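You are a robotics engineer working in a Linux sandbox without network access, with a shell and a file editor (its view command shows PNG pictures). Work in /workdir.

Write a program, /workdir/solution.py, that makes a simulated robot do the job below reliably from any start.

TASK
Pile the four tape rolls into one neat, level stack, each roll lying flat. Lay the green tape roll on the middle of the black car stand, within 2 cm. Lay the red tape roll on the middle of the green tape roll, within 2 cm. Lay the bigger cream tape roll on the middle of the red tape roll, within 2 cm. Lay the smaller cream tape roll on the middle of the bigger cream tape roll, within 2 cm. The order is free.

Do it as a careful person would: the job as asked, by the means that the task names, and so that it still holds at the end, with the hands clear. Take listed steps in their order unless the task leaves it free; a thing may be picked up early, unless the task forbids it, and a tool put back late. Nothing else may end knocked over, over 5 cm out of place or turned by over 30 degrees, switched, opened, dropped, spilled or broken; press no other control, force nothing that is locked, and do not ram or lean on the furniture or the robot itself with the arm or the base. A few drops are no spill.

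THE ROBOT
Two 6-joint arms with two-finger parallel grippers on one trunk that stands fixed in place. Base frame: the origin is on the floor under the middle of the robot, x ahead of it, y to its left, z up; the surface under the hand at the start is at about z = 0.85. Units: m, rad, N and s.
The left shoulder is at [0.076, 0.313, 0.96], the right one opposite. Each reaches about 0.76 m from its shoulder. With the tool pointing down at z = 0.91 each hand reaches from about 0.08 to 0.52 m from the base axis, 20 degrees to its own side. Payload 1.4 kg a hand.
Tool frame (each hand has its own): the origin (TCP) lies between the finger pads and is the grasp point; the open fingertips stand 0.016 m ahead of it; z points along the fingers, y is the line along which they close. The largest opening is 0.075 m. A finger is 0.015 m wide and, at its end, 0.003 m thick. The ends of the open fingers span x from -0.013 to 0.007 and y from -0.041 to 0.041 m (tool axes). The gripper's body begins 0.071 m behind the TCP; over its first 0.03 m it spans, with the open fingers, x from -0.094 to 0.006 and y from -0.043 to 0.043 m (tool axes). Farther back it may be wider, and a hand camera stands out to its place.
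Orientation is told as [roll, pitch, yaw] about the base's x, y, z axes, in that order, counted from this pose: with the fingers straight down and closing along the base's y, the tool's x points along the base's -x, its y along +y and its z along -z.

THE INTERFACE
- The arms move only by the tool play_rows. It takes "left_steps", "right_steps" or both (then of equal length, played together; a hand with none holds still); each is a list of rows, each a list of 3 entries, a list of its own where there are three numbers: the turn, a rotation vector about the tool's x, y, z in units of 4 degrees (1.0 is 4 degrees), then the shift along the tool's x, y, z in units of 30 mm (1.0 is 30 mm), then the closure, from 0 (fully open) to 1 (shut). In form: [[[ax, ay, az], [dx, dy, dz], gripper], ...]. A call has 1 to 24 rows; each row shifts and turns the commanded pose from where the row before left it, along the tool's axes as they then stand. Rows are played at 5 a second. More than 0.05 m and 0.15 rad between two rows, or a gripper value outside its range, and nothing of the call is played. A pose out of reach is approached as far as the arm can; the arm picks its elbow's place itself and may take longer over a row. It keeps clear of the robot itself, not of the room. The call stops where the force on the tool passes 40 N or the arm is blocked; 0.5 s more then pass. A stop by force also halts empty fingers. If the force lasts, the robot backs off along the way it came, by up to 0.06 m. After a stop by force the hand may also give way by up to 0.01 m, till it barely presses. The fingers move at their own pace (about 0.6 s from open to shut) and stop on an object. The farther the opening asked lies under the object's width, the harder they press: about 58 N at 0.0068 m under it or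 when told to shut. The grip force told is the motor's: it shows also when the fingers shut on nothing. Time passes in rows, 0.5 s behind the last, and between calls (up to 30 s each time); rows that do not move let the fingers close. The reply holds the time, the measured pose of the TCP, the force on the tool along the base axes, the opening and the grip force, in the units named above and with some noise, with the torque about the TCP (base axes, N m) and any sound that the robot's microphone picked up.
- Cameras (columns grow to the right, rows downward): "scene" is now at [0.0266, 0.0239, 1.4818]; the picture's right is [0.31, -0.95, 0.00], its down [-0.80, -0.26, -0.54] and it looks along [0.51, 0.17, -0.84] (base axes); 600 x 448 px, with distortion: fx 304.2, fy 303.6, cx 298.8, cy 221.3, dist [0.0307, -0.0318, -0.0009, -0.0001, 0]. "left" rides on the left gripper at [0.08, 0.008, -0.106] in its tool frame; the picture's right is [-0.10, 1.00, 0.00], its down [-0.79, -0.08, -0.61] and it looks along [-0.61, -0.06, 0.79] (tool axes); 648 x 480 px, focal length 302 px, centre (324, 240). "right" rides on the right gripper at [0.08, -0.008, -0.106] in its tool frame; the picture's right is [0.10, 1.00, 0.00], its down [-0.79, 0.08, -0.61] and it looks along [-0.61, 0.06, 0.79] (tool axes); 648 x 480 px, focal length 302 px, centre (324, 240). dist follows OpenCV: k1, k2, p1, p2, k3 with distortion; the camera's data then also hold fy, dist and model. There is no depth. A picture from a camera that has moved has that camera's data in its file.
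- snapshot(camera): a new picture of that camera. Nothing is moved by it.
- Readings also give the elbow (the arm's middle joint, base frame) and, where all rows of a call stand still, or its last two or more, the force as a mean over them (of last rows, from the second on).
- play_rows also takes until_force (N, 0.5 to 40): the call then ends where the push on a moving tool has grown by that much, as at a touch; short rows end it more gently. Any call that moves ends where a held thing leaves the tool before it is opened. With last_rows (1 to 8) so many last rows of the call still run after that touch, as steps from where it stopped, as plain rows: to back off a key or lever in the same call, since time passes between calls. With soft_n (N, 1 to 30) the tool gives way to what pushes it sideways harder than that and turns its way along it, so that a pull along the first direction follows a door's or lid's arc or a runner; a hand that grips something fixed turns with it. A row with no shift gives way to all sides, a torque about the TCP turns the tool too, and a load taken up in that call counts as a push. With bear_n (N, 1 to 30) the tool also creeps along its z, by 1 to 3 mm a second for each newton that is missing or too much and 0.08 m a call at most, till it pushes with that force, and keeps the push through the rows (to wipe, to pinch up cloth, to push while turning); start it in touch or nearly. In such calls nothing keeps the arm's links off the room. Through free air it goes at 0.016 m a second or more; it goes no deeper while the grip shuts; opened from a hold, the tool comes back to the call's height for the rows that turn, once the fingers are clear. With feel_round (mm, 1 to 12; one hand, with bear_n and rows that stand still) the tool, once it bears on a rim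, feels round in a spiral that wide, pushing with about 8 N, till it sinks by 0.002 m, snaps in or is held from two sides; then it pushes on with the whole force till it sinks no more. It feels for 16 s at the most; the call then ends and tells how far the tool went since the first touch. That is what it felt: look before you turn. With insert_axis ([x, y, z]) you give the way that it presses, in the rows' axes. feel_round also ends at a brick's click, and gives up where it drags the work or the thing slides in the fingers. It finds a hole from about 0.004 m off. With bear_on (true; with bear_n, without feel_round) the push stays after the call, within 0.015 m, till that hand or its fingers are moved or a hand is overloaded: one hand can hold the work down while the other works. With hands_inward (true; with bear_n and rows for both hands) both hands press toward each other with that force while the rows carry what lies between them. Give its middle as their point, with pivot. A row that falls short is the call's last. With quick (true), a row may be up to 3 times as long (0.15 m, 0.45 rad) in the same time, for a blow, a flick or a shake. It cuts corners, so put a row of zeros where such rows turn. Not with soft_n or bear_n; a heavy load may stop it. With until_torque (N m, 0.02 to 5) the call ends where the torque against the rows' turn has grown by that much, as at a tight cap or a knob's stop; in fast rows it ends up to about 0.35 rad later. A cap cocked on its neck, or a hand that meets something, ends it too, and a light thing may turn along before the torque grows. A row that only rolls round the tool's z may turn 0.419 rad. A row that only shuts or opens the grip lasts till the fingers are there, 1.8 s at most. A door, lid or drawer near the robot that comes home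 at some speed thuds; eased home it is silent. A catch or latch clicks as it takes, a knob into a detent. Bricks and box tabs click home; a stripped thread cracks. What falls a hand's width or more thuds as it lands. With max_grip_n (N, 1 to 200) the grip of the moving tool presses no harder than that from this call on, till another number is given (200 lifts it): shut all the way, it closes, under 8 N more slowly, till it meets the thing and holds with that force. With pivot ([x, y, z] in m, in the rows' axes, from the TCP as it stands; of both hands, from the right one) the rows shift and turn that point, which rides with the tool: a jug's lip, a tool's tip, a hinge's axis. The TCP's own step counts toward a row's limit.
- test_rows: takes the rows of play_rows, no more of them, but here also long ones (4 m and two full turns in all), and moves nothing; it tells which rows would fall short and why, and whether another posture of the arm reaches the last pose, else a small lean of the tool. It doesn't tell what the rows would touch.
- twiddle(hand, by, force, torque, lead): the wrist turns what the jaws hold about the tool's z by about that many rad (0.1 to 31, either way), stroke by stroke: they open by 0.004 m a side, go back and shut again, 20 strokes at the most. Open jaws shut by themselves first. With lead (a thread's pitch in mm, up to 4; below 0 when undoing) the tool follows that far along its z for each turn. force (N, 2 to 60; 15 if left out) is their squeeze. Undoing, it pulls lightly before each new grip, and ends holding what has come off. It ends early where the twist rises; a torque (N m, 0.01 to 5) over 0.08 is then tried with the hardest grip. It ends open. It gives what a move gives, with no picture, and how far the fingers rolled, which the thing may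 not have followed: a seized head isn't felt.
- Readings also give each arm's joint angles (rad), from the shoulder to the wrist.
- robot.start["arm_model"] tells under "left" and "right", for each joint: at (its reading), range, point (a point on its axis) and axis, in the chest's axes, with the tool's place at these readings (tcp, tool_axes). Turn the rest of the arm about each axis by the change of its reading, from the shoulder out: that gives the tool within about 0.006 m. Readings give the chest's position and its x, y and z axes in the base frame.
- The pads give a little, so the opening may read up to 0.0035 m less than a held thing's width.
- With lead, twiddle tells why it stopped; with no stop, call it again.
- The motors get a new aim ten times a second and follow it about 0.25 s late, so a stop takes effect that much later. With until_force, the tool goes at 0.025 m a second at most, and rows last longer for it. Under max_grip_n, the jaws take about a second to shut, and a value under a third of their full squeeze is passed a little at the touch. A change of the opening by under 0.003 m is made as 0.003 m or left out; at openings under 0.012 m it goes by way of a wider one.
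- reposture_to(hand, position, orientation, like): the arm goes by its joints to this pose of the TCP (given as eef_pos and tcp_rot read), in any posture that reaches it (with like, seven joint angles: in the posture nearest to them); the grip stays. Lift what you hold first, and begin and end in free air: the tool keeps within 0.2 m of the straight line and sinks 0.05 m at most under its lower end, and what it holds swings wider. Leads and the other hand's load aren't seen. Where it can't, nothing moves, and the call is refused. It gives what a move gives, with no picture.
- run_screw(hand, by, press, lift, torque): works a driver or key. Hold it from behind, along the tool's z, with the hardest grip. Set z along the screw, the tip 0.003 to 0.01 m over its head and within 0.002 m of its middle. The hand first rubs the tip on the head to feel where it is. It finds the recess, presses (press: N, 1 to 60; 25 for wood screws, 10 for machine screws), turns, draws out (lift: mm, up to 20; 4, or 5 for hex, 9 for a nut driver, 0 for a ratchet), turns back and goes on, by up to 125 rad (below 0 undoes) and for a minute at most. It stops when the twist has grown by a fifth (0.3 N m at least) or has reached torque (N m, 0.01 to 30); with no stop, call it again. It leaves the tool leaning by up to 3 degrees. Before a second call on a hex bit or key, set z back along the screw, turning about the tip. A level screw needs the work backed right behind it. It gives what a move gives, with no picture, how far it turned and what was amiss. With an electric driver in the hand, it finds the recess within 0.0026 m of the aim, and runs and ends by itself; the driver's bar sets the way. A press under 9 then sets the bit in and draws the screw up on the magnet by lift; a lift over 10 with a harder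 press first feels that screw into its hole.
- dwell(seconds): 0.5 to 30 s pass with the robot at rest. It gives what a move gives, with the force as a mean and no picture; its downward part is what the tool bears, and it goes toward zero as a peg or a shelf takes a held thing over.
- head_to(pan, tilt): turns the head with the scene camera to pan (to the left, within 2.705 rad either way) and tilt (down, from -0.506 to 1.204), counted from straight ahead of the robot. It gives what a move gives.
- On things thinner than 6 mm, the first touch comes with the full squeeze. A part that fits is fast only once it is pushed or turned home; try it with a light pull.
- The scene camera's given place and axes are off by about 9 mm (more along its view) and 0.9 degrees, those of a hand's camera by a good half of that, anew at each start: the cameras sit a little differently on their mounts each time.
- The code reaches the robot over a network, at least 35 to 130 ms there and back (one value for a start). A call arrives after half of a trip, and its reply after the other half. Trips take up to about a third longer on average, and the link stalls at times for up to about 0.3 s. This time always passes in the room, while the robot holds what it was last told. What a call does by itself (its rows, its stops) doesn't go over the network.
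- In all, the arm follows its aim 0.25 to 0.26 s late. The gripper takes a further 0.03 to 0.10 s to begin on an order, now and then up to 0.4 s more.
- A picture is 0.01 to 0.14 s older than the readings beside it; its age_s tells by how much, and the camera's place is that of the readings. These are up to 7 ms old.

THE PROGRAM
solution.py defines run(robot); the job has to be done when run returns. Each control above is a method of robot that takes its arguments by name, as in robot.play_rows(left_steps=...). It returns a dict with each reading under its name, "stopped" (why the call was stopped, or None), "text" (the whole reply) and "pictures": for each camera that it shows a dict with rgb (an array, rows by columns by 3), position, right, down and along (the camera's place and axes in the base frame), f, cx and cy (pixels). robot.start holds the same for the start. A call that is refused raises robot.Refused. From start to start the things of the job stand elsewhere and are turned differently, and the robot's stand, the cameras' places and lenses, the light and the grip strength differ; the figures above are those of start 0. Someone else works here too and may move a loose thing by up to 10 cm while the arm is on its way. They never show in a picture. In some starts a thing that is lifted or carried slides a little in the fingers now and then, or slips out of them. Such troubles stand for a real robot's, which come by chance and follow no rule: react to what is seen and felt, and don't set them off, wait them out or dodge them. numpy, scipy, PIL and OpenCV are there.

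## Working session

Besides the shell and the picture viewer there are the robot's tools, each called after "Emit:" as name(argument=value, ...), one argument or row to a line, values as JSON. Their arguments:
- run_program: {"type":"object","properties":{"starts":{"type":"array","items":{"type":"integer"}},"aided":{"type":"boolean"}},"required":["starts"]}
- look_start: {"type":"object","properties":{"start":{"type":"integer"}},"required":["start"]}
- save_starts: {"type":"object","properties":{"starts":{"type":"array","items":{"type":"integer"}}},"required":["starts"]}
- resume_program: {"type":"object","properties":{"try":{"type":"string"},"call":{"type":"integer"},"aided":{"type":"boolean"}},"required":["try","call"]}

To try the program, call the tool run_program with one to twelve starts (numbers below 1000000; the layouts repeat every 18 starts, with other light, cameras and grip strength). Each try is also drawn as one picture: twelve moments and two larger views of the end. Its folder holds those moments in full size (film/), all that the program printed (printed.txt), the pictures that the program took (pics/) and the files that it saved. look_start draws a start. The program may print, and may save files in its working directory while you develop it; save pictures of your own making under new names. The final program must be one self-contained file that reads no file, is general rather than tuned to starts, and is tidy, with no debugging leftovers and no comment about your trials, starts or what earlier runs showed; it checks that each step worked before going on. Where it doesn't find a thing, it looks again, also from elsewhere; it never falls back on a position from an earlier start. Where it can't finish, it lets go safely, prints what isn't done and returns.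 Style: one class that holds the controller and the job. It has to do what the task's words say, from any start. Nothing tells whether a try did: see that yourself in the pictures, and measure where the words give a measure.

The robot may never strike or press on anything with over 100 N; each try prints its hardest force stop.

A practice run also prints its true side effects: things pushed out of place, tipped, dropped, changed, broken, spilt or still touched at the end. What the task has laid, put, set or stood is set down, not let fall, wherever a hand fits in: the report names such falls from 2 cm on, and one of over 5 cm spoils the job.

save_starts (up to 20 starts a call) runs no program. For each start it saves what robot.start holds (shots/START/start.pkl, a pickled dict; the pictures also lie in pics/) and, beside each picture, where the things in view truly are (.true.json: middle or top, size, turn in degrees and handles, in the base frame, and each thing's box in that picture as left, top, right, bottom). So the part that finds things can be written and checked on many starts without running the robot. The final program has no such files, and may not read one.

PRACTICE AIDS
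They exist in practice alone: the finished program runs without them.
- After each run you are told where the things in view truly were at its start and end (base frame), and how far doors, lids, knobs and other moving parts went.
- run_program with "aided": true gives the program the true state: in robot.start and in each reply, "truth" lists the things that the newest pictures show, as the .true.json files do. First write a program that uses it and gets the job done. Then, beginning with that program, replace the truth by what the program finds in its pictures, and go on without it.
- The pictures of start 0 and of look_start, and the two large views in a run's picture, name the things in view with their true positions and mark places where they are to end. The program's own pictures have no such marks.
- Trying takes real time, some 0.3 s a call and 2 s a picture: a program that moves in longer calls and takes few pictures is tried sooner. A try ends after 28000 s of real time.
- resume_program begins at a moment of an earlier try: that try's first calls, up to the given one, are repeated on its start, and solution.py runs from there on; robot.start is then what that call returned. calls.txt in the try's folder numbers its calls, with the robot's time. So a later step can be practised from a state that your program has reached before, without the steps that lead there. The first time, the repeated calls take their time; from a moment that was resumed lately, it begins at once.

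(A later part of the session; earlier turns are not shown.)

Emit:
run_program(
  starts=[68,51,42,58,43,53,56,46,48,55,59,47],
  aided=true,
)

```text
start 68: the program ran to its end; ended at 317 s after 193 calls; force stops 0; side effects: none; picture: runs/019_start68/film.png
truly, at the start (base frame, m): insulating tape middle [0.476, 0.16, 0.859], turned 9.0 degrees; car stand middle [0.479, -0.048, 0.876], turned 93.0 degrees; insulating tape middle [0.59, 0.207, 0.859], turned -16.0 degrees; masking tape roll middle [0.669, 0.219, 0.864], turned 148.0 degrees; lining tape roll middle [0.709, -0.086, 0.856], turned -17.0 degrees; front left wheel middle [0.737, -0.302, 0.88], turned to -0.0 degrees (shut 0.0, open 360.0); steering knuckle middle [0.742, -0.297, 0.881], turned to 0.0 degrees (shut 0.0, open 16.0); suspension arm middle [0.764, -0.278, 0.874], turned to -0.0 degrees (shut 0.0, open 7.0); servo lead middle [0.771, -0.363, 0.861], turned to -0.0 degrees (shut 0.0, open 50.0); suspension arm middle [0.805, -0.229, 0.874], turned to -0.0 degrees (shut 0.0, open 7.0); steering knuckle middle [0.818, -0.203, 0.881], turned to 0.0 degrees (shut 0.0, open 16.0); front right wheel middle [0.823, -0.198, 0.88], turned to 0.0 degrees (shut 0.0, open 360.0)
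truly, at the end (base frame, m): insulating tape middle [0.477, -0.048, 0.911], turned -11.0 degrees; car stand middle [0.479, -0.048, 0.876], turned 94.0 degrees; insulating tape middle [0.478, -0.049, 0.93], turned -45.0 degrees; masking tape roll middle [0.475, -0.048, 0.954], turned 116.0 degrees; lining tape roll middle [0.477, -0.047, 0.974], turned -4.0 degrees; spare wheel middle [0.615, 0.585, 0.863], turned -50.0 degrees; spare shock absorber middle [0.654, 0.488, 0.856], turned -78.0 degrees; spare wheel middle [0.6, 0.675, 0.863], turned -90.0 degrees
truly, parts that move: front left wheel turns from 0 (shut) to 360 (open) degrees: -0 at the start, -0 to -0 on the way, -0 at the end; steering knuckle turns from 0 (shut) to 16 (open) degrees: 0 at the start, 0 to 0 on the way, 0 at the end; suspension arm turns from 0 (shut) to 7 (open) degrees: -0 at the start, -0 to -0 on the way, -0 at the end; servo lead turns from 0 (shut) to 50 (open) degrees: -0 at the start, -0 to -0 on the way, -0 at the end; suspension arm turns from 0 (shut) to 7 (open) degrees: -0 at the start, -0 to -0 on the way, -0 at the end; steering knuckle turns from 0 (shut) to 16 (open) degrees: 0 at the start, 0 to 0 on the way, 0 at the end; front right wheel turns from 0 (shut) to 360 (open) degrees: 0 at the start, 0 to 0 on the way, 0 at the end; pickup wheel turns from 0 (shut) to 360 (open) degrees: -0 at the start, -0 to -0 on the way, -0 at the end

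start 51: the program ran to its end; ended at 287 s after 173 calls; force stops 1, the hardest at 40 N; side effects: none; picture: runs/019_start51/film.png
truly, at the start (base frame, m): insulating tape middle [0.363, 0.072, 0.859], turned -155.0 degrees; car stand middle [0.412, -0.06, 0.876], turned -61.0 degrees; insulating tape middle [0.546, 0.194, 0.859], turned 142.0 degrees; masking tape roll middle [0.658, 0.044, 0.864], turned 62.0 degrees; lining tape roll middle [0.693, -0.134, 0.856], turned -12.0 degrees; M3 by 10 screw middle [0.563, -0.285, 0.852], turned 40.0 degrees; M3 by 8 screw middle [0.576, -0.268, 0.852], turned -70.0 degrees; front left wheel middle [0.687, -0.402, 0.88], turned to -0.0 degrees (shut 0.0, open 360.0); steering knuckle middle [0.692, -0.397, 0.881], turned to 0.0 degrees (shut 0.0, open 16.0); suspension arm middle [0.714, -0.378, 0.874], turned to -0.0 degrees (shut 0.0, open 7.0); suspension arm middle [0.755, -0.329, 0.874], turned to -0.0 degrees (shut 0.0, open 7.0); servo lead middle [0.721, -0.463, 0.861], turned to -0.0 degrees (shut 0.0, open 50.0); M3 by 8 screw middle [0.636, -0.022, 0.852], turned 70.0 degrees; steering knuckle middle [0.768, -0.303, 0.881], turned to 0.0 degrees (shut 0.0, open 16.0); front right wheel middle [0.773, -0.298, 0.88], turned to 0.0 degrees (shut 0.0, open 360.0); pickup wheel middle [0.743, -0.144, 0.878], turned to -0.0 degrees (shut 0.0, open 360.0)
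truly, at the end (base frame, m): insulating tape middle [0.41, -0.057, 0.911], turned -167.0 degrees; car stand middle [0.412, -0.06, 0.876], turned -61.0 degrees; insulating tape middle [0.409, -0.058, 0.93], turned 108.0 degrees; masking tape roll middle [0.41, -0.059, 0.954], turned 39.0 degrees; lining tape roll middle [0.409, -0.058, 0.974], turned 7.0 degrees; spare wheel middle [0.565, 0.485, 0.863], turned -50.0 degrees; spare wheel middle [0.55, 0.575, 0.863], turned -90.0 degrees; spare shock absorber middle [0.604, 0.388, 0.856], turned -78.0 degrees; spare wheel middle [0.645, 0.45, 0.863], turned 30.0 degrees; spare wheel middle [0.638, 0.555, 0.863], turned -10.0 degrees; spare shock absorber middle [0.663, 0.341, 0.856], turned -23.0 degrees; front left wheel middle [0.687, -0.402, 0.88], turned to -0.0 degrees (shut 0.0, open 360.0); steering knuckle middle [0.692, -0.397, 0.881], turned to 0.0 degrees (shut 0.0, open 16.0)
truly, parts that move: front left wheel turns from 0 (shut) to 360 (open) degrees: -0 at the start, -0 to -0 on the way, -0 at the end; steering knuckle turns from 0 (shut) to 16 (open) degrees: 0 at the start, 0 to 0 on the way, 0 at the end; suspension arm turns from 0 (shut) to 7 (open) degrees: -0 at the start, -0 to -0 on the way, -0 at the end; suspension arm turns from 0 (shut) to 7 (open) degrees: -0 at the start, -0 to -0 on the way, -0 at the end; servo lead turns from 0 (shut) to 50 (open) degrees: -0 at the start, -0 to -0 on the way, -0 at the end; steering knuckle turns from 0 (shut) to 16 (open) degrees: 0 at the start, 0 to 0 on the way, 0 at the end; front right wheel turns from 0 (shut) to 360 (open) degrees: 0 at the start, 0 to 0 on the way, 0 at the end; pickup wheel turns from 0 (shut) to 360 (open) degrees: -0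 at the start, -0 to -0 on the way, -0 at the end

start 42: the program ran to its end; ended at 294 s after 182 calls; force stops 0; side effects: none; picture: runs/019_start42/film.png
truly, at the start (base frame, m): insulating tape middle [0.384, 0.059, 0.859], turned -174.0 degrees; car stand middle [0.338, -0.126, 0.876], turned 144.0 degrees; insulating tape middle [0.527, 0.082, 0.859], turned 162.0 degrees; masking tape roll middle [0.622, 0.022, 0.864], turned 116.0 degrees; lining tape roll middle [0.686, -0.151, 0.856], turned 156.0 degrees; M3 by 10 screw middle [0.563, -0.285, 0.852], turned 40.0 degrees; M3 by 8 screw middle [0.576, -0.268, 0.852], turned -70.0 degrees; spare wheel middle [0.565, 0.485, 0.863], turned -50.0 degrees; spare shock absorber middle [0.663, 0.341, 0.856], turned -23.0 degrees; spare wheel middle [0.55, 0.575, 0.863], turned -90.0 degrees; spare wheel middle [0.638, 0.555, 0.863], turned -10.0 degrees; M3 by 12 screw middle [0.655, -0.051, 0.852], turned -15.0 degrees; M3 by 8 screw middle [0.636, -0.022, 0.852], turned 70.0 degrees; steering knuckle middle [0.768, -0.303, 0.881], turned to 0.0 degrees (shut 0.0, open 16.0); front right wheel middle [0.773, -0.298, 0.88], turned to 0.0 degrees (shut 0.0, open 360.0); pickup wheel middle [0.743, -0.144, 0.878], turned to -0.0 degrees (shut 0.0, open 360.0)
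truly, at the end (base frame, m): insulating tape middle [0.339, -0.124, 0.911], turned 170.0 degrees; car stand middle [0.338, -0.126, 0.876], turned 144.0 degrees; insulating tape middle [0.341, -0.123, 0.93], turned 160.0 degrees; masking tape roll middle [0.34, -0.126, 0.954], turned 86.0 degrees; lining tape roll middle [0.339, -0.126, 0.974], turned 175.0 degrees; spare wheel middle [0.565, 0.485, 0.863], turned -50.0 degrees; spare wheel middle [0.55, 0.575, 0.863], turned -90.0 degrees; spare shock absorber middle [0.604, 0.388, 0.856], turned -78.0 degrees; spare wheel middle [0.645, 0.45, 0.863], turned 30.0 degrees; spare wheel middle [0.638, 0.555, 0.863], turned -10.0 degrees; spare shock absorber middle [0.663, 0.341, 0.856], turned -23.0 degrees; front left wheel middle [0.687, -0.402, 0.88], turned to -0.0 degrees (shut 0.0, open 360.0)
truly, parts that move: steering knuckle turns from 0 (shut) to 16 (open) degrees: 0 at the start, 0 to 0 on the way, 0 at the end; front right wheel turns from 0 (shut) to 360 (open) degrees: 0 at the start, 0 to 0 on the way, 0 at the end; pickup wheel turns from 0 (shut) to 360 (open) degrees: -0 at the start, -0 to -0 on the way, -0 at the end; front left wheel turns from 0 (shut) to 360 (open) degrees: -0 at the start, -0 to -0 on the way, -0 at the end; pickup wheel turns from 0 (shut) to 360 (open) degrees: -0 at the start, -0 to -0 on the way, -0 at the end; pickup wheel turns from 0 (shut) to 360 (open) degrees: -0 at the start, -0 to -0 on the way, -0 at the end; suspension arm turns from 0 (shut) to 7 (open) degrees: -0 at the start, -0 to -0 on the way, -0 at the end; pickup wheel turns from 0 (shut) to 360 (open) degrees: -0 at the start, -0 to -0 on the way, -0 at the end

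start 58: the program ran to its end; ended at 229 s after 153 calls; force stops 0; side effects: none; picture: runs/019_start58/film.png
truly, at the start (base frame, m): insulating tape middle [0.462, 0.159, 0.859], turned 50.0 degrees; car stand middle [0.462, -0.018, 0.876], turned 117.0 degrees; insulating tape middle [0.573, 0.205, 0.859], turned 77.0 degrees; masking tape roll middle [0.707, 0.125, 0.864], turned -22.0 degrees; lining tape roll middle [0.689, -0.095, 0.856], turned -161.0 degrees; M3 by 10 screw middle [0.613, -0.235, 0.852], turned 40.0 degrees; front left wheel middle [0.737, -0.352, 0.88], turned to -0.0 degrees (shut 0.0, open 360.0); steering knuckle middle [0.742, -0.347, 0.881], turned to 0.0 degrees (shut 0.0, open 16.0); suspension arm middle [0.764, -0.328, 0.874], turned to -0.0 degrees (shut 0.0, open 7.0); servo lead middle [0.771, -0.413, 0.861], turned to -0.0 degrees (shut 0.0, open 50.0); suspension arm middle [0.805, -0.279, 0.874], turned to -0.0 degrees (shut 0.0, open 7.0); steering knuckle middle [0.818, -0.253, 0.881], turned to 0.0 degrees (shut 0.0, open 16.0); M3 by 12 screw middle [0.705, -0.001, 0.852], turned -15.0 degrees; front right wheel middle [0.823, -0.248, 0.88], turned to 0.0 degrees (shut 0.0, open 360.0); M3 by 8 screw middle [0.686, 0.028, 0.852], turned 70.0 degrees; pickup wheel middle [0.793, -0.094, 0.878], turned to -0.0 degrees (shut 0.0, open 360.0)
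truly, at the end (base frame, m): insulating tape middle [0.462, -0.021, 0.911], turned 30.0 degrees; car stand middle [0.462, -0.018, 0.876], turned 117.0 degrees; insulating tape middle [0.461, -0.021, 0.93], turned 49.0 degrees; masking tape roll middle [0.46, -0.02, 0.954], turned -44.0 degrees; lining tape roll middle [0.458, -0.021, 0.974], turned -147.0 degrees; spare wheel middle [0.615, 0.535, 0.863], turned -50.0 degrees; spare shock absorber middle [0.654, 0.438, 0.856], turned -78.0 degrees; spare wheel middle [0.6, 0.625, 0.863], turned -90.0 degrees
truly, parts that move: front left wheel turns from 0 (shut) to 360 (open) degrees: -0 at the start, -0 to -0 on the way, -0 at the end; steering knuckle turns from 0 (shut) to 16 (open) degrees: 0 at the start, 0 to 0 on the way, 0 at the end; suspension arm turns from 0 (shut) to 7 (open) degrees: -0 at the start, -0 to -0 on the way, -0 at the end; servo lead turns from 0 (shut) to 50 (open) degrees: -0 at the start, -0 to -0 on the way, -0 at the end; suspension arm turns from 0 (shut) to 7 (open) degrees: -0 at the start, -0 to -0 on the way, -0 at the end; steering knuckle turns from 0 (shut) to 16 (open) degrees: 0 at the start, 0 to 0 on the way, 0 at the end; front right wheel turns from 0 (shut) to 360 (open) degrees: 0 at the start, 0 to 0 on the way, 0 at the end; pickup wheel turns from 0 (shut) to 360 (open) degrees: -0 at the start, -0 to -0 on the way, -0 at the end

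start 43: the program ran to its end; ended at 225 s after 164 calls; force stops 0; side effects: none; picture: runs/019_start43/film.png
truly, at the start (base frame, m): insulating tape middle [0.444, 0.179, 0.859], turned -178.0 degrees; car stand middle [0.494, -0.036, 0.876], turned 83.0 degrees; insulating tape middle [0.586, 0.223, 0.859], turned -22.0 degrees; masking tape roll middle [0.681, 0.149, 0.864], turned 70.0 degrees; lining tape roll middle [0.646, -0.06, 0.856], turned -42.0 degrees; front left wheel middle [0.737, -0.302, 0.88], turned to -0.0 degrees (shut 0.0, open 360.0); suspension arm middle [0.764, -0.278, 0.874], turned to -0.0 degrees (shut 0.0, open 7.0); suspension arm middle [0.805, -0.229, 0.874], turned to -0.0 degrees (shut 0.0, open 7.0); spare wheel middle [0.615, 0.585, 0.863], turned -50.0 degrees; front right wheel middle [0.823, -0.198, 0.88], turned to 0.0 degrees (shut 0.0, open 360.0); spare wheel middle [0.6, 0.675, 0.863], turned -90.0 degrees; used cable tie middle [0.631, 0.414, 0.852], turned -70.0 degrees
truly, at the end (base frame, m): insulating tape middle [0.494, -0.038, 0.911], turned 161.0 degrees; car stand middle [0.494, -0.036, 0.876], turned 83.0 degrees; insulating tape middle [0.492, -0.035, 0.93], turned -52.0 degrees; masking tape roll middle [0.49, -0.034, 0.954], turned 45.0 degrees; lining tape roll middle [0.492, -0.032, 0.974], turned -59.0 degrees; spare wheel middle [0.615, 0.585, 0.863], turned -50.0 degrees; spare shock absorber middle [0.654, 0.488, 0.856], turned -78.0 degrees; spare wheel middle [0.6, 0.675, 0.863], turned -90.0 degrees
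truly, parts that move: front left wheel turns from 0 (shut) to 360 (open) degrees: -0 at the start, -0 to -0 on the way, -0 at the end; suspension arm turns from 0 (shut) to 7 (open) degrees: -0 at the start, -0 to -0 on the way, -0 at the end; suspension arm turns from 0 (shut) to 7 (open) degrees: -0 at the start, -0 to -0 on the way, -0 at the end; front right wheel turns from 0 (shut) to 360 (open) degrees: 0 at the start, 0 to 0 on the way, 0 at the end; pickup wheel turns from 0 (shut) to 360 (open) degrees: -0 at the start, -0 to -0 on the way, -0 at the end; pickup wheel turns from 0 (shut) to 360 (open) degrees: -0 at the start, -0 to -0 on the way, -0 at the end; suspension arm turns from 0 (shut) to 7 (open) degrees: -0 at the start, -0 to -0 on the way, -0 at the end; pickup wheel turns from 0 (shut) to 360 (open) degrees: -0 at the start, -0 to -0 on the way, -0 at the end

start 53: the program ran to its end; ended at 234 s after 150 calls; force stops 0; side effects: none; picture: runs/019_start53/film.png
truly, at the start (base frame, m): insulating tape middle [0.417, 0.208, 0.859], turned -127.0 degrees; car stand middle [0.434, 0.021, 0.876], turned 162.0 degrees; insulating tape middle [0.573, 0.176, 0.859], turned -96.0 degrees; masking tape roll middle [0.686, 0.15, 0.864], turned -158.0 degrees; lining tape roll middle [0.678, -0.047, 0.856], turned -128.0 degrees; front left wheel middle [0.787, -0.302, 0.88], turned to -0.0 degrees (shut 0.0, open 360.0); steering knuckle middle [0.792, -0.297, 0.881], turned to 0.0 degrees (shut 0.0, open 16.0); suspension arm middle [0.814, -0.278, 0.874], turned to -0.0 degrees (shut 0.0, open 7.0); servo lead middle [0.821, -0.363, 0.861], turned to -0.0 degrees (shut 0.0, open 50.0)
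truly, at the end (base frame, m): insulating tape middle [0.436, 0.023, 0.911], turned -150.0 degrees; car stand middle [0.434, 0.021, 0.876], turned 162.0 degrees; insulating tape middle [0.436, 0.022, 0.93], turned -120.0 degrees; masking tape roll middle [0.435, 0.023, 0.954], turned 177.0 degrees; lining tape roll middle [0.436, 0.028, 0.974], turned -108.0 degrees
truly, parts that move: front left wheel turns from 0 (shut) to 360 (open) degrees: -0 at the start, -0 to -0 on the way, -0 at the end; steering knuckle turns from 0 (shut) to 16 (open) degrees: 0 at the start, 0 to 0 on the way, 0 at the end; suspension arm turns from 0 (shut) to 7 (open) degrees: -0 at the start, -0 to -0 on the way, -0 at the end; servo lead turns from 0 (shut) to 50 (open) degrees: -0 at the start, -0 to -0 on the way, -0 at the end; pickup wheel turns from 0 (shut) to 360 (open) degrees: -0 at the start, -0 to -0 on the way, -0 at the end; pickup wheel turns from 0 (shut) to 360 (open) degrees: -0 at the start, -0 to -0 on the way, -0 at the end; pickup wheel turns from 0 (shut) to 360 (open) degrees: -0 at the start, -0 to -0 on the way, -0 at the end; front right wheel turns from 0 (shut) to 360 (open) degrees: 0 at the start, 0 to 0 on the way, 0 at the end

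start 56: the program ran to its end; ended at 188 s after 125 calls; force stops 0; side effects: none; picture: runs/019_start56/film.png
truly, at the start (base frame, m): insulating tape middle [0.417, 0.166, 0.859], turned 71.0 degrees; car stand middle [0.455, 0.006, 0.876], turned 166.0 degrees; insulating tape middle [0.515, 0.193, 0.859], turned -80.0 degrees; masking tape roll middle [0.623, -0.03, 0.864], turned -3.0 degrees; lining tape roll middle [0.599, -0.116, 0.856], turned 48.0 degrees; M3 by 10 screw middle [0.613, -0.235, 0.852], turned 40.0 degrees; M3 by 8 screw middle [0.626, -0.218, 0.852], turned -70.0 degrees; spare wheel middle [0.615, 0.535, 0.863], turned -50.0 degrees; spare shock absorber middle [0.713, 0.391, 0.856], turned -23.0 degrees; front left wheel middle [0.737, -0.352, 0.88], turned to -0.0 degrees (shut 0.0, open 360.0); spare wheel middle [0.695, 0.5, 0.863], turned 30.0 degrees; suspension arm middle [0.764, -0.328, 0.874], turned to -0.0 degrees (shut 0.0, open 7.0); M3 by 8 screw middle [0.686, 0.028, 0.852], turned 70.0 degrees; spare wheel middle [0.688, 0.605, 0.863], turned -10.0 degrees; front right wheel middle [0.823, -0.248, 0.88], turned to 0.0 degrees (shut 0.0, open 360.0); M3 by 12 screw middle [0.705, -0.001, 0.852], turned -15.0 degrees
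truly, at the end (base frame, m): insulating tape middle [0.458, 0.006, 0.911], turned 55.0 degrees; car stand middle [0.455, 0.006, 0.876], turned 166.0 degrees; insulating tape middle [0.459, 0.004, 0.93], turned -111.0 degrees; masking tape roll middle [0.46, 0.006, 0.954], turned 0.0 degrees; lining tape roll middle [0.461, 0.007, 0.974], turned 72.0 degrees; spare wheel middle [0.615, 0.535, 0.863], turned -50.0 degrees; spare shock absorber middle [0.654, 0.438, 0.856], turned -78.0 degrees; spare wheel middle [0.6, 0.625, 0.863], turned -90.0 degrees
truly, parts that move: front left wheel turns from 0 (shut) to 360 (open) degrees: -0 at the start, -0 to -0 on the way, -0 at the end; suspension arm turns from 0 (shut) to 7 (open) degrees: -0 at the start, -0 to -0 on the way, -0 at the end; front right wheel turns from 0 (shut) to 360 (open) degrees: 0 at the start, 0 to 0 on the way, 0 at the end; pickup wheel turns from 0 (shut) to 360 (open) degrees: -0 at the start, -0 to -0 on the way, -0 at the end; pickup wheel turns from 0 (shut) to 360 (open) degrees: -0 at the start, -0 to -0 on the way, -0 at the end; pickup wheel turns from 0 (shut) to 360 (open) degrees: -0 at the start, -0 to -0 on the way, -0 at the end; steering knuckle turns from 0 (shut) to 16 (open) degrees: 0 at the start, 0 to 0 on the way, 0 at the end; suspension arm turns from 0 (shut) to 7 (open) degrees: -0 at the start, -0 to -0 on the way, -0 at the end

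start 46: the program ran to its end; ended at 230 s after 144 calls; force stops 0; side effects: none; picture: runs/019_start46/film.png
truly, at the start (base frame, m): insulating tape middle [0.372, 0.03, 0.859], turned -93.0 degrees; car stand middle [0.435, -0.178, 0.876], turned 71.0 degrees; insulating tape middle [0.576, 0.098, 0.859], turned -79.0 degrees; masking tape roll middle [0.598, -0.026, 0.864], turned 110.0 degrees; lining tape roll middle [0.649, -0.17, 0.856], turned -131.0 degrees; used cable tie middle [0.631, 0.314, 0.852], turned -70.0 degrees; spare wheel middle [0.615, 0.485, 0.863], turned -50.0 degrees; spare shock absorber middle [0.654, 0.388, 0.856], turned -78.0 degrees; spare wheel middle [0.6, 0.575, 0.863], turned -90.0 degrees; spare shock absorber middle [0.713, 0.341, 0.856], turned -23.0 degrees
truly, at the end (base frame, m): insulating tape middle [0.433, -0.18, 0.911], turned -120.0 degrees; car stand middle [0.435, -0.178, 0.876], turned 71.0 degrees; insulating tape middle [0.434, -0.179, 0.93], turned -109.0 degrees; masking tape roll middle [0.432, -0.181, 0.954], turned 117.0 degrees; lining tape roll middle [0.434, -0.181, 0.974], turned -128.0 degrees; spare wheel middle [0.615, 0.485, 0.863], turned -50.0 degrees; spare wheel middle [0.6, 0.575, 0.863], turned -90.0 degrees; M3 by 10 screw middle [0.613, -0.285, 0.852], turned 40.0 degrees; spare shock absorber middle [0.654, 0.388, 0.856], turned -78.0 degrees
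truly, parts that move: pickup wheel turns from 0 (shut) to 360 (open) degrees: -0 at the start, -0 to -0 on the way, -0 at the end; front left wheel turns from 0 (shut) to 360 (open) degrees: -0 at the start, -0 to -0 on the way, -0 at the end; suspension arm turns from 0 (shut) to 7 (open) degrees: -0 at the start, -0 to -0 on the way, -0 at the end; suspension arm turns from 0 (shut) to 7 (open) degrees: -0 at the start, -0 to -0 on the way, -0 at the end; steering knuckle turns from 0 (shut) to 16 (open) degrees: 0 at the start, 0 to 0 on the way, 0 at the end; front right wheel turns from 0 (shut) to 360 (open) degrees: 0 at the start, 0 to 0 on the way, 0 at the end; pickup wheel turns from 0 (shut) to 360 (open) degrees: -0 at the start, -0 to -0 on the way, -0 at the end; pickup wheel turns from 0 (shut) to 360 (open) degrees: -0 at the start, -0 to -0 on the way, -0 at the end

start 48: the program ran to its end; ended at 225 s after 151 calls; force stops 0; side effects: none; picture: runs/019_start48/film.png
truly, at the start (base frame, m): insulating tape middle [0.438, 0.201, 0.859], turned -177.0 degrees; car stand middle [0.417, -0.097, 0.876], turned 156.0 degrees; insulating tape middle [0.544, 0.201, 0.859], turned 11.0 degrees; masking tape roll middle [0.582, 0.087, 0.864], turned -127.0 degrees; lining tape roll middle [0.621, -0.007, 0.856], turned -12.0 degrees; front left wheel middle [0.687, -0.302, 0.88], turned to -0.0 degrees (shut 0.0, open 360.0); suspension arm middle [0.714, -0.278, 0.874], turned to -0.0 degrees (shut 0.0, open 7.0); suspension arm middle [0.755, -0.229, 0.874], turned to -0.0 degrees (shut 0.0, open 7.0); spare wheel middle [0.565, 0.585, 0.863], turned -50.0 degrees; front right wheel middle [0.773, -0.198, 0.88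], turned to 0.0 degrees (shut 0.0, open 360.0); rally car chassis middle [0.803, -0.31, 0.911], turned -39.0 degrees; spare wheel middle [0.55, 0.675, 0.863], turned -90.0 degrees; used cable tie middle [0.581, 0.414, 0.852], turned -70.0 degrees; spare shock absorber middle [0.604, 0.488, 0.856], turned -78.0 degrees; battery pack middle [0.823, -0.285, 0.871], turned 141.0 degrees; rally car shell middle [0.752, -0.493, 0.89], turned -27.0 degrees
truly, at the end (base frame, m): insulating tape middle [0.421, -0.097, 0.911], turned 149.0 degrees; car stand middle [0.417, -0.097, 0.876], turned 156.0 degrees; insulating tape middle [0.423, -0.1, 0.93], turned -25.0 degrees; masking tape roll middle [0.423, -0.099, 0.954], turned -155.0 degrees; lining tape roll middle [0.425, -0.099, 0.974], turned -30.0 degrees; spare wheel middle [0.565, 0.585, 0.863], turned -50.0 degrees; spare shock absorber middle [0.604, 0.488, 0.856], turned -78.0 degrees; spare wheel middle [0.55, 0.675, 0.863], turned -90.0 degrees; M3 by 10 screw middle [0.563, -0.185, 0.852], turned 40.0 degrees; spare shock absorber middle [0.663, 0.441, 0.856], turned -23.0 degrees; spare wheel middle [0.645, 0.55, 0.863], turned 30.0 degrees; M3 by 8 screw middle [0.576, -0.168, 0.852], turned -70.0 degrees
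truly, parts that move: front left wheel turns from 0 (shut) to 360 (open) degrees: -0 at the start, -0 to -0 on the way, -0 at the end; suspension arm turns from 0 (shut) to 7 (open) degrees: -0 at the start, -0 to -0 on the way, -0 at the end; suspension arm turns from 0 (shut) to 7 (open) degrees: -0 at the start, -0 to -0 on the way, -0 at the end; front right wheel turns from 0 (shut) to 360 (open) degrees: 0 at the start, 0 to 0 on the way, 0 at the end; pickup wheel turns from 0 (shut) to 360 (open) degrees: -0 at the start, -0 to -0 on the way, -0 at the end; pickup wheel turns from 0 (shut) to 360 (open) degrees: -0 at the start, -0 to -0 on the way, -0 at the end; pickup wheel turns from 0 (shut) to 360 (open) degrees: -0 at the start, -0 to -0 on the way, -0 at the end; suspension arm turns from 0 (shut) to 7 (open) degrees: -0 at the start, -0 to -0 on the way, -0 at the end

start 55: the program ran to its end; ended at 246 s after 167 calls; force stops 0; side effects: none; picture: runs/019_start55/film.png
truly, at the start (base frame, m): insulating tape middle [0.378, 0.114, 0.859], turned -102.0 degrees; car stand middle [0.4, -0.109, 0.876], turned -130.0 degrees; insulating tape middle [0.529, 0.133, 0.859], turned 45.0 degrees; masking tape roll middle [0.599, 0.04, 0.864], turned -129.0 degrees; lining tape roll middle [0.58, -0.059, 0.856], turned 85.0 degrees; used cable tie middle [0.581, 0.363, 0.852], turned -70.0 degrees; used cable tie middle [0.611, 0.352, 0.852], turned -20.0 degrees; spare shock absorber middle [0.605, 0.437, 0.856], turned -78.0 degrees
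truly, at the end (base frame, m): insulating tape middle [0.407, -0.018, 0.911], turned -121.0 degrees; car stand middle [0.409, -0.015, 0.876], turned -130.0 degrees; insulating tape middle [0.408, -0.019, 0.93], turned 24.0 degrees; masking tape roll middle [0.407, -0.017, 0.954], turned -145.0 degrees; lining tape roll middle [0.405, -0.019, 0.974], turned 109.0 degrees; spare wheel middle [0.565, 0.535, 0.863], turned -50.0 degrees; spare shock absorber middle [0.605, 0.437, 0.856], turned -78.0 degrees; spare wheel middle [0.55, 0.625, 0.863], turned -90.0 degrees; spare wheel middle [0.645, 0.5, 0.863], turned 30.0 degrees; spare shock absorber middle [0.663, 0.391, 0.856], turned -23.0 degrees; front left wheel middle [0.687, -0.352, 0.88], turned to -0.0 degrees (shut 0.0, open 360.0); spare wheel middle [0.638, 0.605, 0.863], turned -10.0 degrees; steering knuckle middle [0.692, -0.347, 0.881], turned to 0.0 degrees (shut 0.0, open 16.0)
truly, parts that move: front left wheel turns from 0 (shut) to 360 (open) degrees: -0 at the start, -0 to -0 on the way, -0 at the end; steering knuckle turns from 0 (shut) to 16 (open) degrees: 0 at the start, 0 to 0 on the way, 0 at the end; pickup wheel turns from 0 (shut) to 360 (open) degrees: -0 at the start, -0 to -0 on the way, -0 at the end; steering knuckle turns from 0 (shut) to 16 (open) degrees: 0 at the start, 0 to 0 on the way, 0 at the end; suspension arm turns from 0 (shut) to 7 (open) degrees: -0 at the start, -0 to -0 on the way, -0 at the end; suspension arm turns from 0 (shut) to 7 (open) degrees: -0 at the start, -0 to -0 on the way, -0 at the end; steering knuckle turns from 0 (shut) to 16 (open) degrees: 0 at the start, 0 to 0 on the way, 0 at the end; front right wheel turns from 0 (shut) to 360 (open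) degrees: 0 at the start, 0 to 0 on the way, 0 at the end

start 59: the program ran to its end; ended at 215 s after 146 calls; force stops 0; side effects: none; picture: runs/019_start59/film.png
truly, at the start (base frame, m): insulating tape middle [0.381, 0.04, 0.859], turned 130.0 degrees; car stand middle [0.378, -0.099, 0.876], turned 79.0 degrees; insulating tape middle [0.598, 0.076, 0.859], turned 172.0 degrees; masking tape roll middle [0.636, -0.102, 0.864], turned 112.0 degrees
truly, at the end (base frame, m): insulating tape middle [0.376, -0.097, 0.911], turned 128.0 degrees; car stand middle [0.378, -0.099, 0.876], turned 79.0 degrees; insulating tape middle [0.376, -0.096, 0.93], turned 144.0 degrees; masking tape roll middle [0.376, -0.096, 0.954], turned 126.0 degrees; lining tape roll middle [0.375, -0.094, 0.974], turned 93.0 degrees; spare wheel middle [0.615, 0.485, 0.863], turned -50.0 degrees; spare wheel middle [0.6, 0.575, 0.863], turned -90.0 degrees; spare shock absorber middle [0.654, 0.388, 0.856], turned -78.0 degrees
truly, parts that move: pickup wheel turns from 0 (shut) to 360 (open) degrees: -0 at the start, -0 to -0 on the way, -0 at the end; pickup wheel turns from 0 (shut) to 360 (open) degrees: -0 at the start, -0 to -0 on the way, -0 at the end; pickup wheel turns from 0 (shut) to 360 (open) degrees: -0 at the start, -0 to -0 on the way, -0 at the end; front right wheel turns from 0 (shut) to 360 (open) degrees: 0 at the start, 0 to 0 on the way, 0 at the end; suspension arm turns from 0 (shut) to 7 (open) degrees: -0 at the start, -0 to -0 on the way, -0 at the end; front left wheel turns from 0 (shut) to 360 (open) degrees: -0 at the start, -0 to -0 on the way, -0 at the end; pickup wheel turns from 0 (shut) to 360 (open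) degrees: -0 at the start, -0 to -0 on the way, -0 at the end; steering knuckle turns from 0 (shut) to 16 (open) degrees: 0 at the start, 0 to 0 on the way, 0 at the end

start 47: the program ran to its end; ended at 304 s after 191 calls; force stops 0; side effects: none; picture: runs/019_start47/film.png
truly, at the start (base frame, m): insulating tape middle [0.385, 0.1, 0.859], turned 23.0 degrees; car stand middle [0.495, -0.162, 0.876], turned 168.0 degrees; insulating tape middle [0.568, 0.132, 0.859], turned -95.0 degrees; masking tape roll middle [0.6, -0.071, 0.864], turned 174.0 degrees; lining tape roll middle [0.618, -0.003, 0.856], turned -82.0 degrees; M3 by 10 screw middle [0.613, -0.285, 0.852], turned 40.0 degrees; M3 by 8 screw middle [0.626, -0.268, 0.852], turned -70.0 degrees; spare shock absorber middle [0.654, 0.388, 0.856], turned -78.0 degrees; spare wheel middle [0.615, 0.485, 0.863], turned -50.0 degrees; spare shock absorber middle [0.713, 0.341, 0.856], turned -23.0 degrees; spare wheel middle [0.6, 0.575, 0.863], turned -90.0 degrees; front left wheel middle [0.737, -0.402, 0.88], turned to -0.0 degrees (shut 0.0, open 360.0); suspension arm middle [0.764, -0.378, 0.874], turned to -0.0 degrees (shut 0.0, open 7.0); spare wheel middle [0.688, 0.555, 0.863], turned -10.0 degrees; M3 by 12 screw middle [0.705, -0.051, 0.852], turned -15.0 degrees; M3 by 8 screw middle [0.686, -0.022, 0.852], turned 70.0 degrees
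truly, at the end (base frame, m): insulating tape middle [0.495, -0.163, 0.911], turned 50.0 degrees; car stand middle [0.495, -0.162, 0.876], turned 168.0 degrees; insulating tape middle [0.498, -0.166, 0.93], turned -123.0 degrees; masking tape roll middle [0.496, -0.166, 0.954], turned -165.0 degrees; lining tape roll middle [0.494, -0.166, 0.974], turned -81.0 degrees; spare wheel middle [0.615, 0.485, 0.863], turned -50.0 degrees; spare wheel middle [0.6, 0.575, 0.863], turned -90.0 degrees; spare shock absorber middle [0.654, 0.388, 0.856], turned -78.0 degrees
truly, parts that move: front left wheel turns from 0 (shut) to 360 (open) degrees: -0 at the start, -0 to -0 on the way, -0 at the end; suspension arm turns from 0 (shut) to 7 (open) degrees: -0 at the start, -0 to -0 on the way, -0 at the end; steering knuckle turns from 0 (shut) to 16 (open) degrees: 0 at the start, 0 to 0 on the way, 0 at the end; front right wheel turns from 0 (shut) to 360 (open) degrees: 0 at the start, 0 to 0 on the way, 0 at the end; pickup wheel turns from 0 (shut) to 360 (open) degrees: -0 at the start, -0 to -0 on the way, -0 at the end; gyro gain dial turns from 0 (shut) to 220 (open) degrees: 110 at the start, 110 to 110 on the way, 110 at the end; pickup wheel turns from 0 (shut) to 360 (open) degrees: -0 at the start, -0 to -0 on the way, -0 at the end; pickup wheel turns from 0 (shut) to 360 (open) degrees: -0 at the start, -0 to -0 on the way, -0 at the end
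```

```bash
cd /workdir && for d in runs/019_start*; do echo "== $d"; grep -h "Looking\|!!\|Not done\|no longer\|Trace" $d/out.txt | cut -c1-200; done; grep -n -B28 -A14 "stopped" runs/019_start51/out.txt | cut -c1-220 | head -90
```

```text
== runs/019_start42
   !! 52 stopped in row 6 (left hand): the held thing left the tool; the commanded pose is now the measured one
   !! stopped stopped in row 6 (left hand): the held thing left the tool; the commanded pose is now the measured one
Looking again: the red roll slipped out of the fingers.
   !! 78 stopped in row 5 (left hand): the held thing left the tool; the commanded pose is now the measured one
   !! stopped stopped in row 5 (left hand): the held thing left the tool; the commanded pose is now the measured one
Looking again: the red roll slipped out of the fingers.
== runs/019_start43
== runs/019_start46
== runs/019_start47
   !! 24 stopped in row 7 (right hand): the held thing left the tool; the commanded pose is now the measured one
   !! stopped stopped in row 7 (right hand): the held thing left the tool; the commanded pose is now the measured one
Looking again: the green roll slipped out of the fingers.
== runs/019_start48
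== runs/019_start51
   !! 122 stops so far: 1, the hardest at 40 N
   !! 122 stopped in row 3 (right hand): the force on the tool passed its limit at 40 N (the readings are from after the stop); the commanded pose is now the measured one
   !! stopped stopped in row 3 (right hand): the force on the tool passed its limit at 40 N (the readings are from after the stop); the commanded pose is now the measured one
   !! 123 stops so far: 1, the hardest at 40 N
Looking again: the right arm stopped (stopped in row 3 (right hand): the force on the tool passed its limit at 40 N (the readings are from after the stop); the commanded pose is now the measured one).
   !! 124 stops so far: 1, the hardest at 40 N
   !! 125 stops so far: 1, the hardest at 40 N
   !! 126 stops so far: 1, the hardest at 40 N
   !! 128 stops so far: 1, the hardest at 40 N
   !! 129 stops so far: 1, the hardest at 40 N
   !! 131 stops so far: 1, the hardest at 40 N
   !! 132 stops so far: 1, the hardest at 40 N
   !! 133 stops so far: 1, the hardest at 40 N
   !! 134 stops so far: 1, the hardest at 40 N
   !! 136 stops so far: 1, the hardest at 40 N
   !! 137 stops so far: 1, the hardest at 40 N
   !! 138 stops so far: 1, the hardest at 40 N
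   !! 140 stops so far: 1, the hardest at 40 N
   !! 141 stops so far: 1, the hardest at 40 N
   !! 142 stops so far: 1, the hardest at 40 N
   !! 144 stops so far: 1, the hardest at 40 N
   !! 145 stops so far: 1, the hardest at 40 N
   !! 146 stops so far: 1, the hardest at 40 N
   !! 148 stops so far: 1, the hardest at 40 N
   !! 149 stops so far: 1, the hardest at 40 N
   !! 150 stops so far: 1, the hardest at 40 N
   !! 152 stops so far: 1, the hardest at 40 N
   !! 153 stops so far: 1, the hardest at 40 N
   !! 155 stops so far: 1, the hardest at 40 N
   !! 156 stops so far: 1, the hardest at 40 N
   !! 158 stops so far: 1, the hardest at 40 N
   !! 159 stops so far: 1, the hardest at 40 N
   !! 160 stops so far: 1, the hardest at 40 N
   !! 162 stops so far: 1, the hardest at 40 N
   !! 163 stops so far: 1, the hardest at 40 N
   !! 164 stops so far: 1, the hardest at 40 N
   !! 166 stops so far: 1, the hardest at 40 N
   !! 167 stops so far: 1, the hardest at 40 N
   !! 168 stops so far: 1, the hardest at 40 N
   !! 169 stops so far: 1, the hardest at 40 N
   !! 171 stops so far: 1, the hardest at 40 N
   !! 172 stops so far: 1, the hardest at 40 N
== runs/019_start53
== runs/019_start55
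Looking again: the car stand is not where it was.
== runs/019_start56
== runs/019_start58
== runs/019_start59
== runs/019_start68
  !! drag right small cream roll
105- #29 call 95 t=153 left tcp [ 0.4031 -0.0664  1.019 ] F [0.4, -0.1, -2.0] gap 0.0685
106-    big cream roll: [ 0.4049 -0.0684  0.9678] d [0.  1.  1.9] sl 1 sup 0.90 shown 1.00 sc 1.11 lean [-1.7  3.6  0.7] mount [ 3.9  5.  -2.1]
107-    red roll: [ 0.4045 -0.0677  0.9439] d [ 1.5 -1.3  0.5] sl 0 sup 0.96 shown 0.38 sc 0.87 lean [-1.7  3.6  0.7] 
108-The big cream roll lies on the red roll, 1 mm off its middle.
109- #30 call 98 t=159 scene [('i', 0.41, -0.057, 0.911), ('c', 0.412, -0.06, 0.876), ('i', 0.409, -0.058, 0.93), ('m', 0.41, -0.059, 0.954), ('l', 0.693, -0.134, 0.856)]
110-    scene 3 car s [ 0.409 -0.066  0.902] 1.00/1.00 | green [ 0.41  -0.07   0.911] 0.00/0.00 | red r [ 0.408 -0.069  0.93 ] 0.00/0.00 | big c [ 0.408 -0.069  0.954] 0.00/0.00 | small [ 0.686 -0.139  0.856] 0.31/0.93
111-  plan small cream roll right tilt 46 swing 0
112-  gap 0.054 -> 0.0541 0.1
113- #31 call 101 t=169 right tcp [ 0.6546 -0.1499  0.9461] F [-6.9, -2.3, -1.6] gap 0.0541
114-    small cream roll: [ 0.7012 -0.1352  0.8416] d [ 15.2   3.8 -14.9] sl 0 sup 0.92 shown 1.00 sc 0.92 lean [ 0.  -2.7 -0. ] mount [-3.6  3.7 11.1]
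115-  plan small cream roll right tilt 50 swing 0
116-    nudge 3 err [-0.4  0.9  0.6] spare 15 F [-2.5, -0.7, 1.6]
117- #32 call 106 t=178 right tcp [ 0.6961 -0.1354  0.8737] F [-2.5, -0.7, 1.6] gap 0.0541
118-    small cream roll: [ 0.7043 -0.1358  0.8449] d [ 3.1 -0.7  3.2] sl 0 sup 0.81 shown 1.00 sc 0.58 lean [-0.2 -5.   0.2] 
119-    nudge 3 err [ 0.5 -0.5  2.9] spare 7 F [-10.7, -2.4, -2.4]
120- #33 call 110 t=185 right tcp [ 0.6971 -0.1384  0.8799] F [-10.7, -2.4, -2.4] gap 0.0541
121-    small cream roll: [ 0.7094 -0.1377  0.8467] d [ 5.1 -1.9  1.8] sl 0 sup 0.89 shown 1.00 sc 0.72 lean [-0.2 -4.9  0.1] 
122-  plan small cream roll right tilt 52 swing -0
123-    nudge 2 err [ 0.3  0.2 -0.4] spare 6 F [-2.8, -0.2, -0.8]
124- #34 call 113 t=189 right tcp [ 0.7047 -0.1389  0.8775] F [-2.8, -0.2, -0.8] gap 0.0541
125-    small cream roll: [ 0.7089 -0.1378  0.8462] d [-0.5 -0.  -0.5] sl 0 sup 0.83 shown 1.00 sc 0.72 lean [-0.3 -5.   0.3] 
126-    nudge 3 err [-0.3 -0.2 -3. ] spare 10 F [-11.1, -2.1, -1.6]
127- #35 call 117 t=194 right tcp [ 0.7034 -0.1391  0.8558] F [-11.1, -2.1, -1.6] gap 0.0541
128-    small cream roll: [ 0.7053 -0.1379  0.8461] d [-3.6 -0.2 -0.1] sl 0 sup 0.79 shown 1.00 sc 0.72 lean [-0.2 -4.9  0.2] 
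129-    nudge 3 err [1.6 0.3 2.9] spare 13 F [-0.9, 1.1, 1.7]
130- #36 call 121 t=199 right tcp [ 0.7021 -0.1385  0.8615] F [-0.9, 1.1, 1.7] gap 0.0541
131-    small cream roll: [ 0.705  -0.1368  0.8455] d [-0.3  1.2 -0.7] sl 0 sup 0.79 shown 1.00 sc 0.72 lean [ 0.1 -4.5 -0.1] 
132-   !! 122 stops so far: 1, the hardest at 40 N
133:   !! 122 stopped in row 3 (right hand): the force on the tool passed its limit at 40 N (the readings are from after the stop); the commanded pose is now the measured one
134:   !! stopped stopped in row 3 (right hand): the force on the tool passed its limit at 40 N (the readings are from after the stop); the commanded pose is now the measured one
135-   !! 123 stops so far: 1, the hardest at 40 N
136:Looking again: the right arm stopped (stopped in row 3 (right hand): the force on the tool passed its limit at 40 N (the readings are from after the stop); the commanded pose is now the measured one).
137-   !! 124 stops so far: 1, the hardest at 40 N
138-   !! 125 stops so far: 1, the hardest at 40 N
139-   !! 126 stops so far: 1, the hardest at 40 N
140- #37 call 127 t=212 scene [('i', 0.41, -0.057, 0.911), ('c', 0.412, -0.06, 0.876), ('i', 0.409, -0.058, 0.93), ('m', 0.41, -0.059, 0.954), ('l', 0.693, -0.134, 0.856)]
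141-    scene 3 car s [ 0.41  -0.065  0.902] 1.00/1.00 | green [ 0.411 -0.069  0.911] 0.00/0.00 | red r [ 0.409 -0.068  0.93 ] 0.00/0.00 | big c [ 0.41  -0.068  0.954] 0.00/0.00 | small [ 0.687 -0.138  0.856] 0.34/0.91
142-  plan small cream roll right tilt 50 swing 0
143-   !! 128 stops so far: 1, the hardest at 40 N
144-  gap 0.054 -> 0.0541 0.0
145-   !! 129 stops so far: 1, the hardest at 40 N
146- #38 call 130 t=220 right tcp [ 0.6567 -0.1495  0.9461] F [-7.6, -2.5, -0.9] gap 0.0541
147-    small cream roll: [ 0.7011 -0.1352  0.8417] d [ 13.6   2.8 -14.8] sl 0 sup 0.94 shown 1.00 sc 1.00 lean [ 0.  -2.8 -0. ] mount [-3.6  3.7 11.1]
148-  plan small cream roll right tilt 50 swing 0
149-   !! 131 stops so far: 1, the hardest at 40 N
150-   !! 132 stops so far: 1, the hardest at 40 N
```

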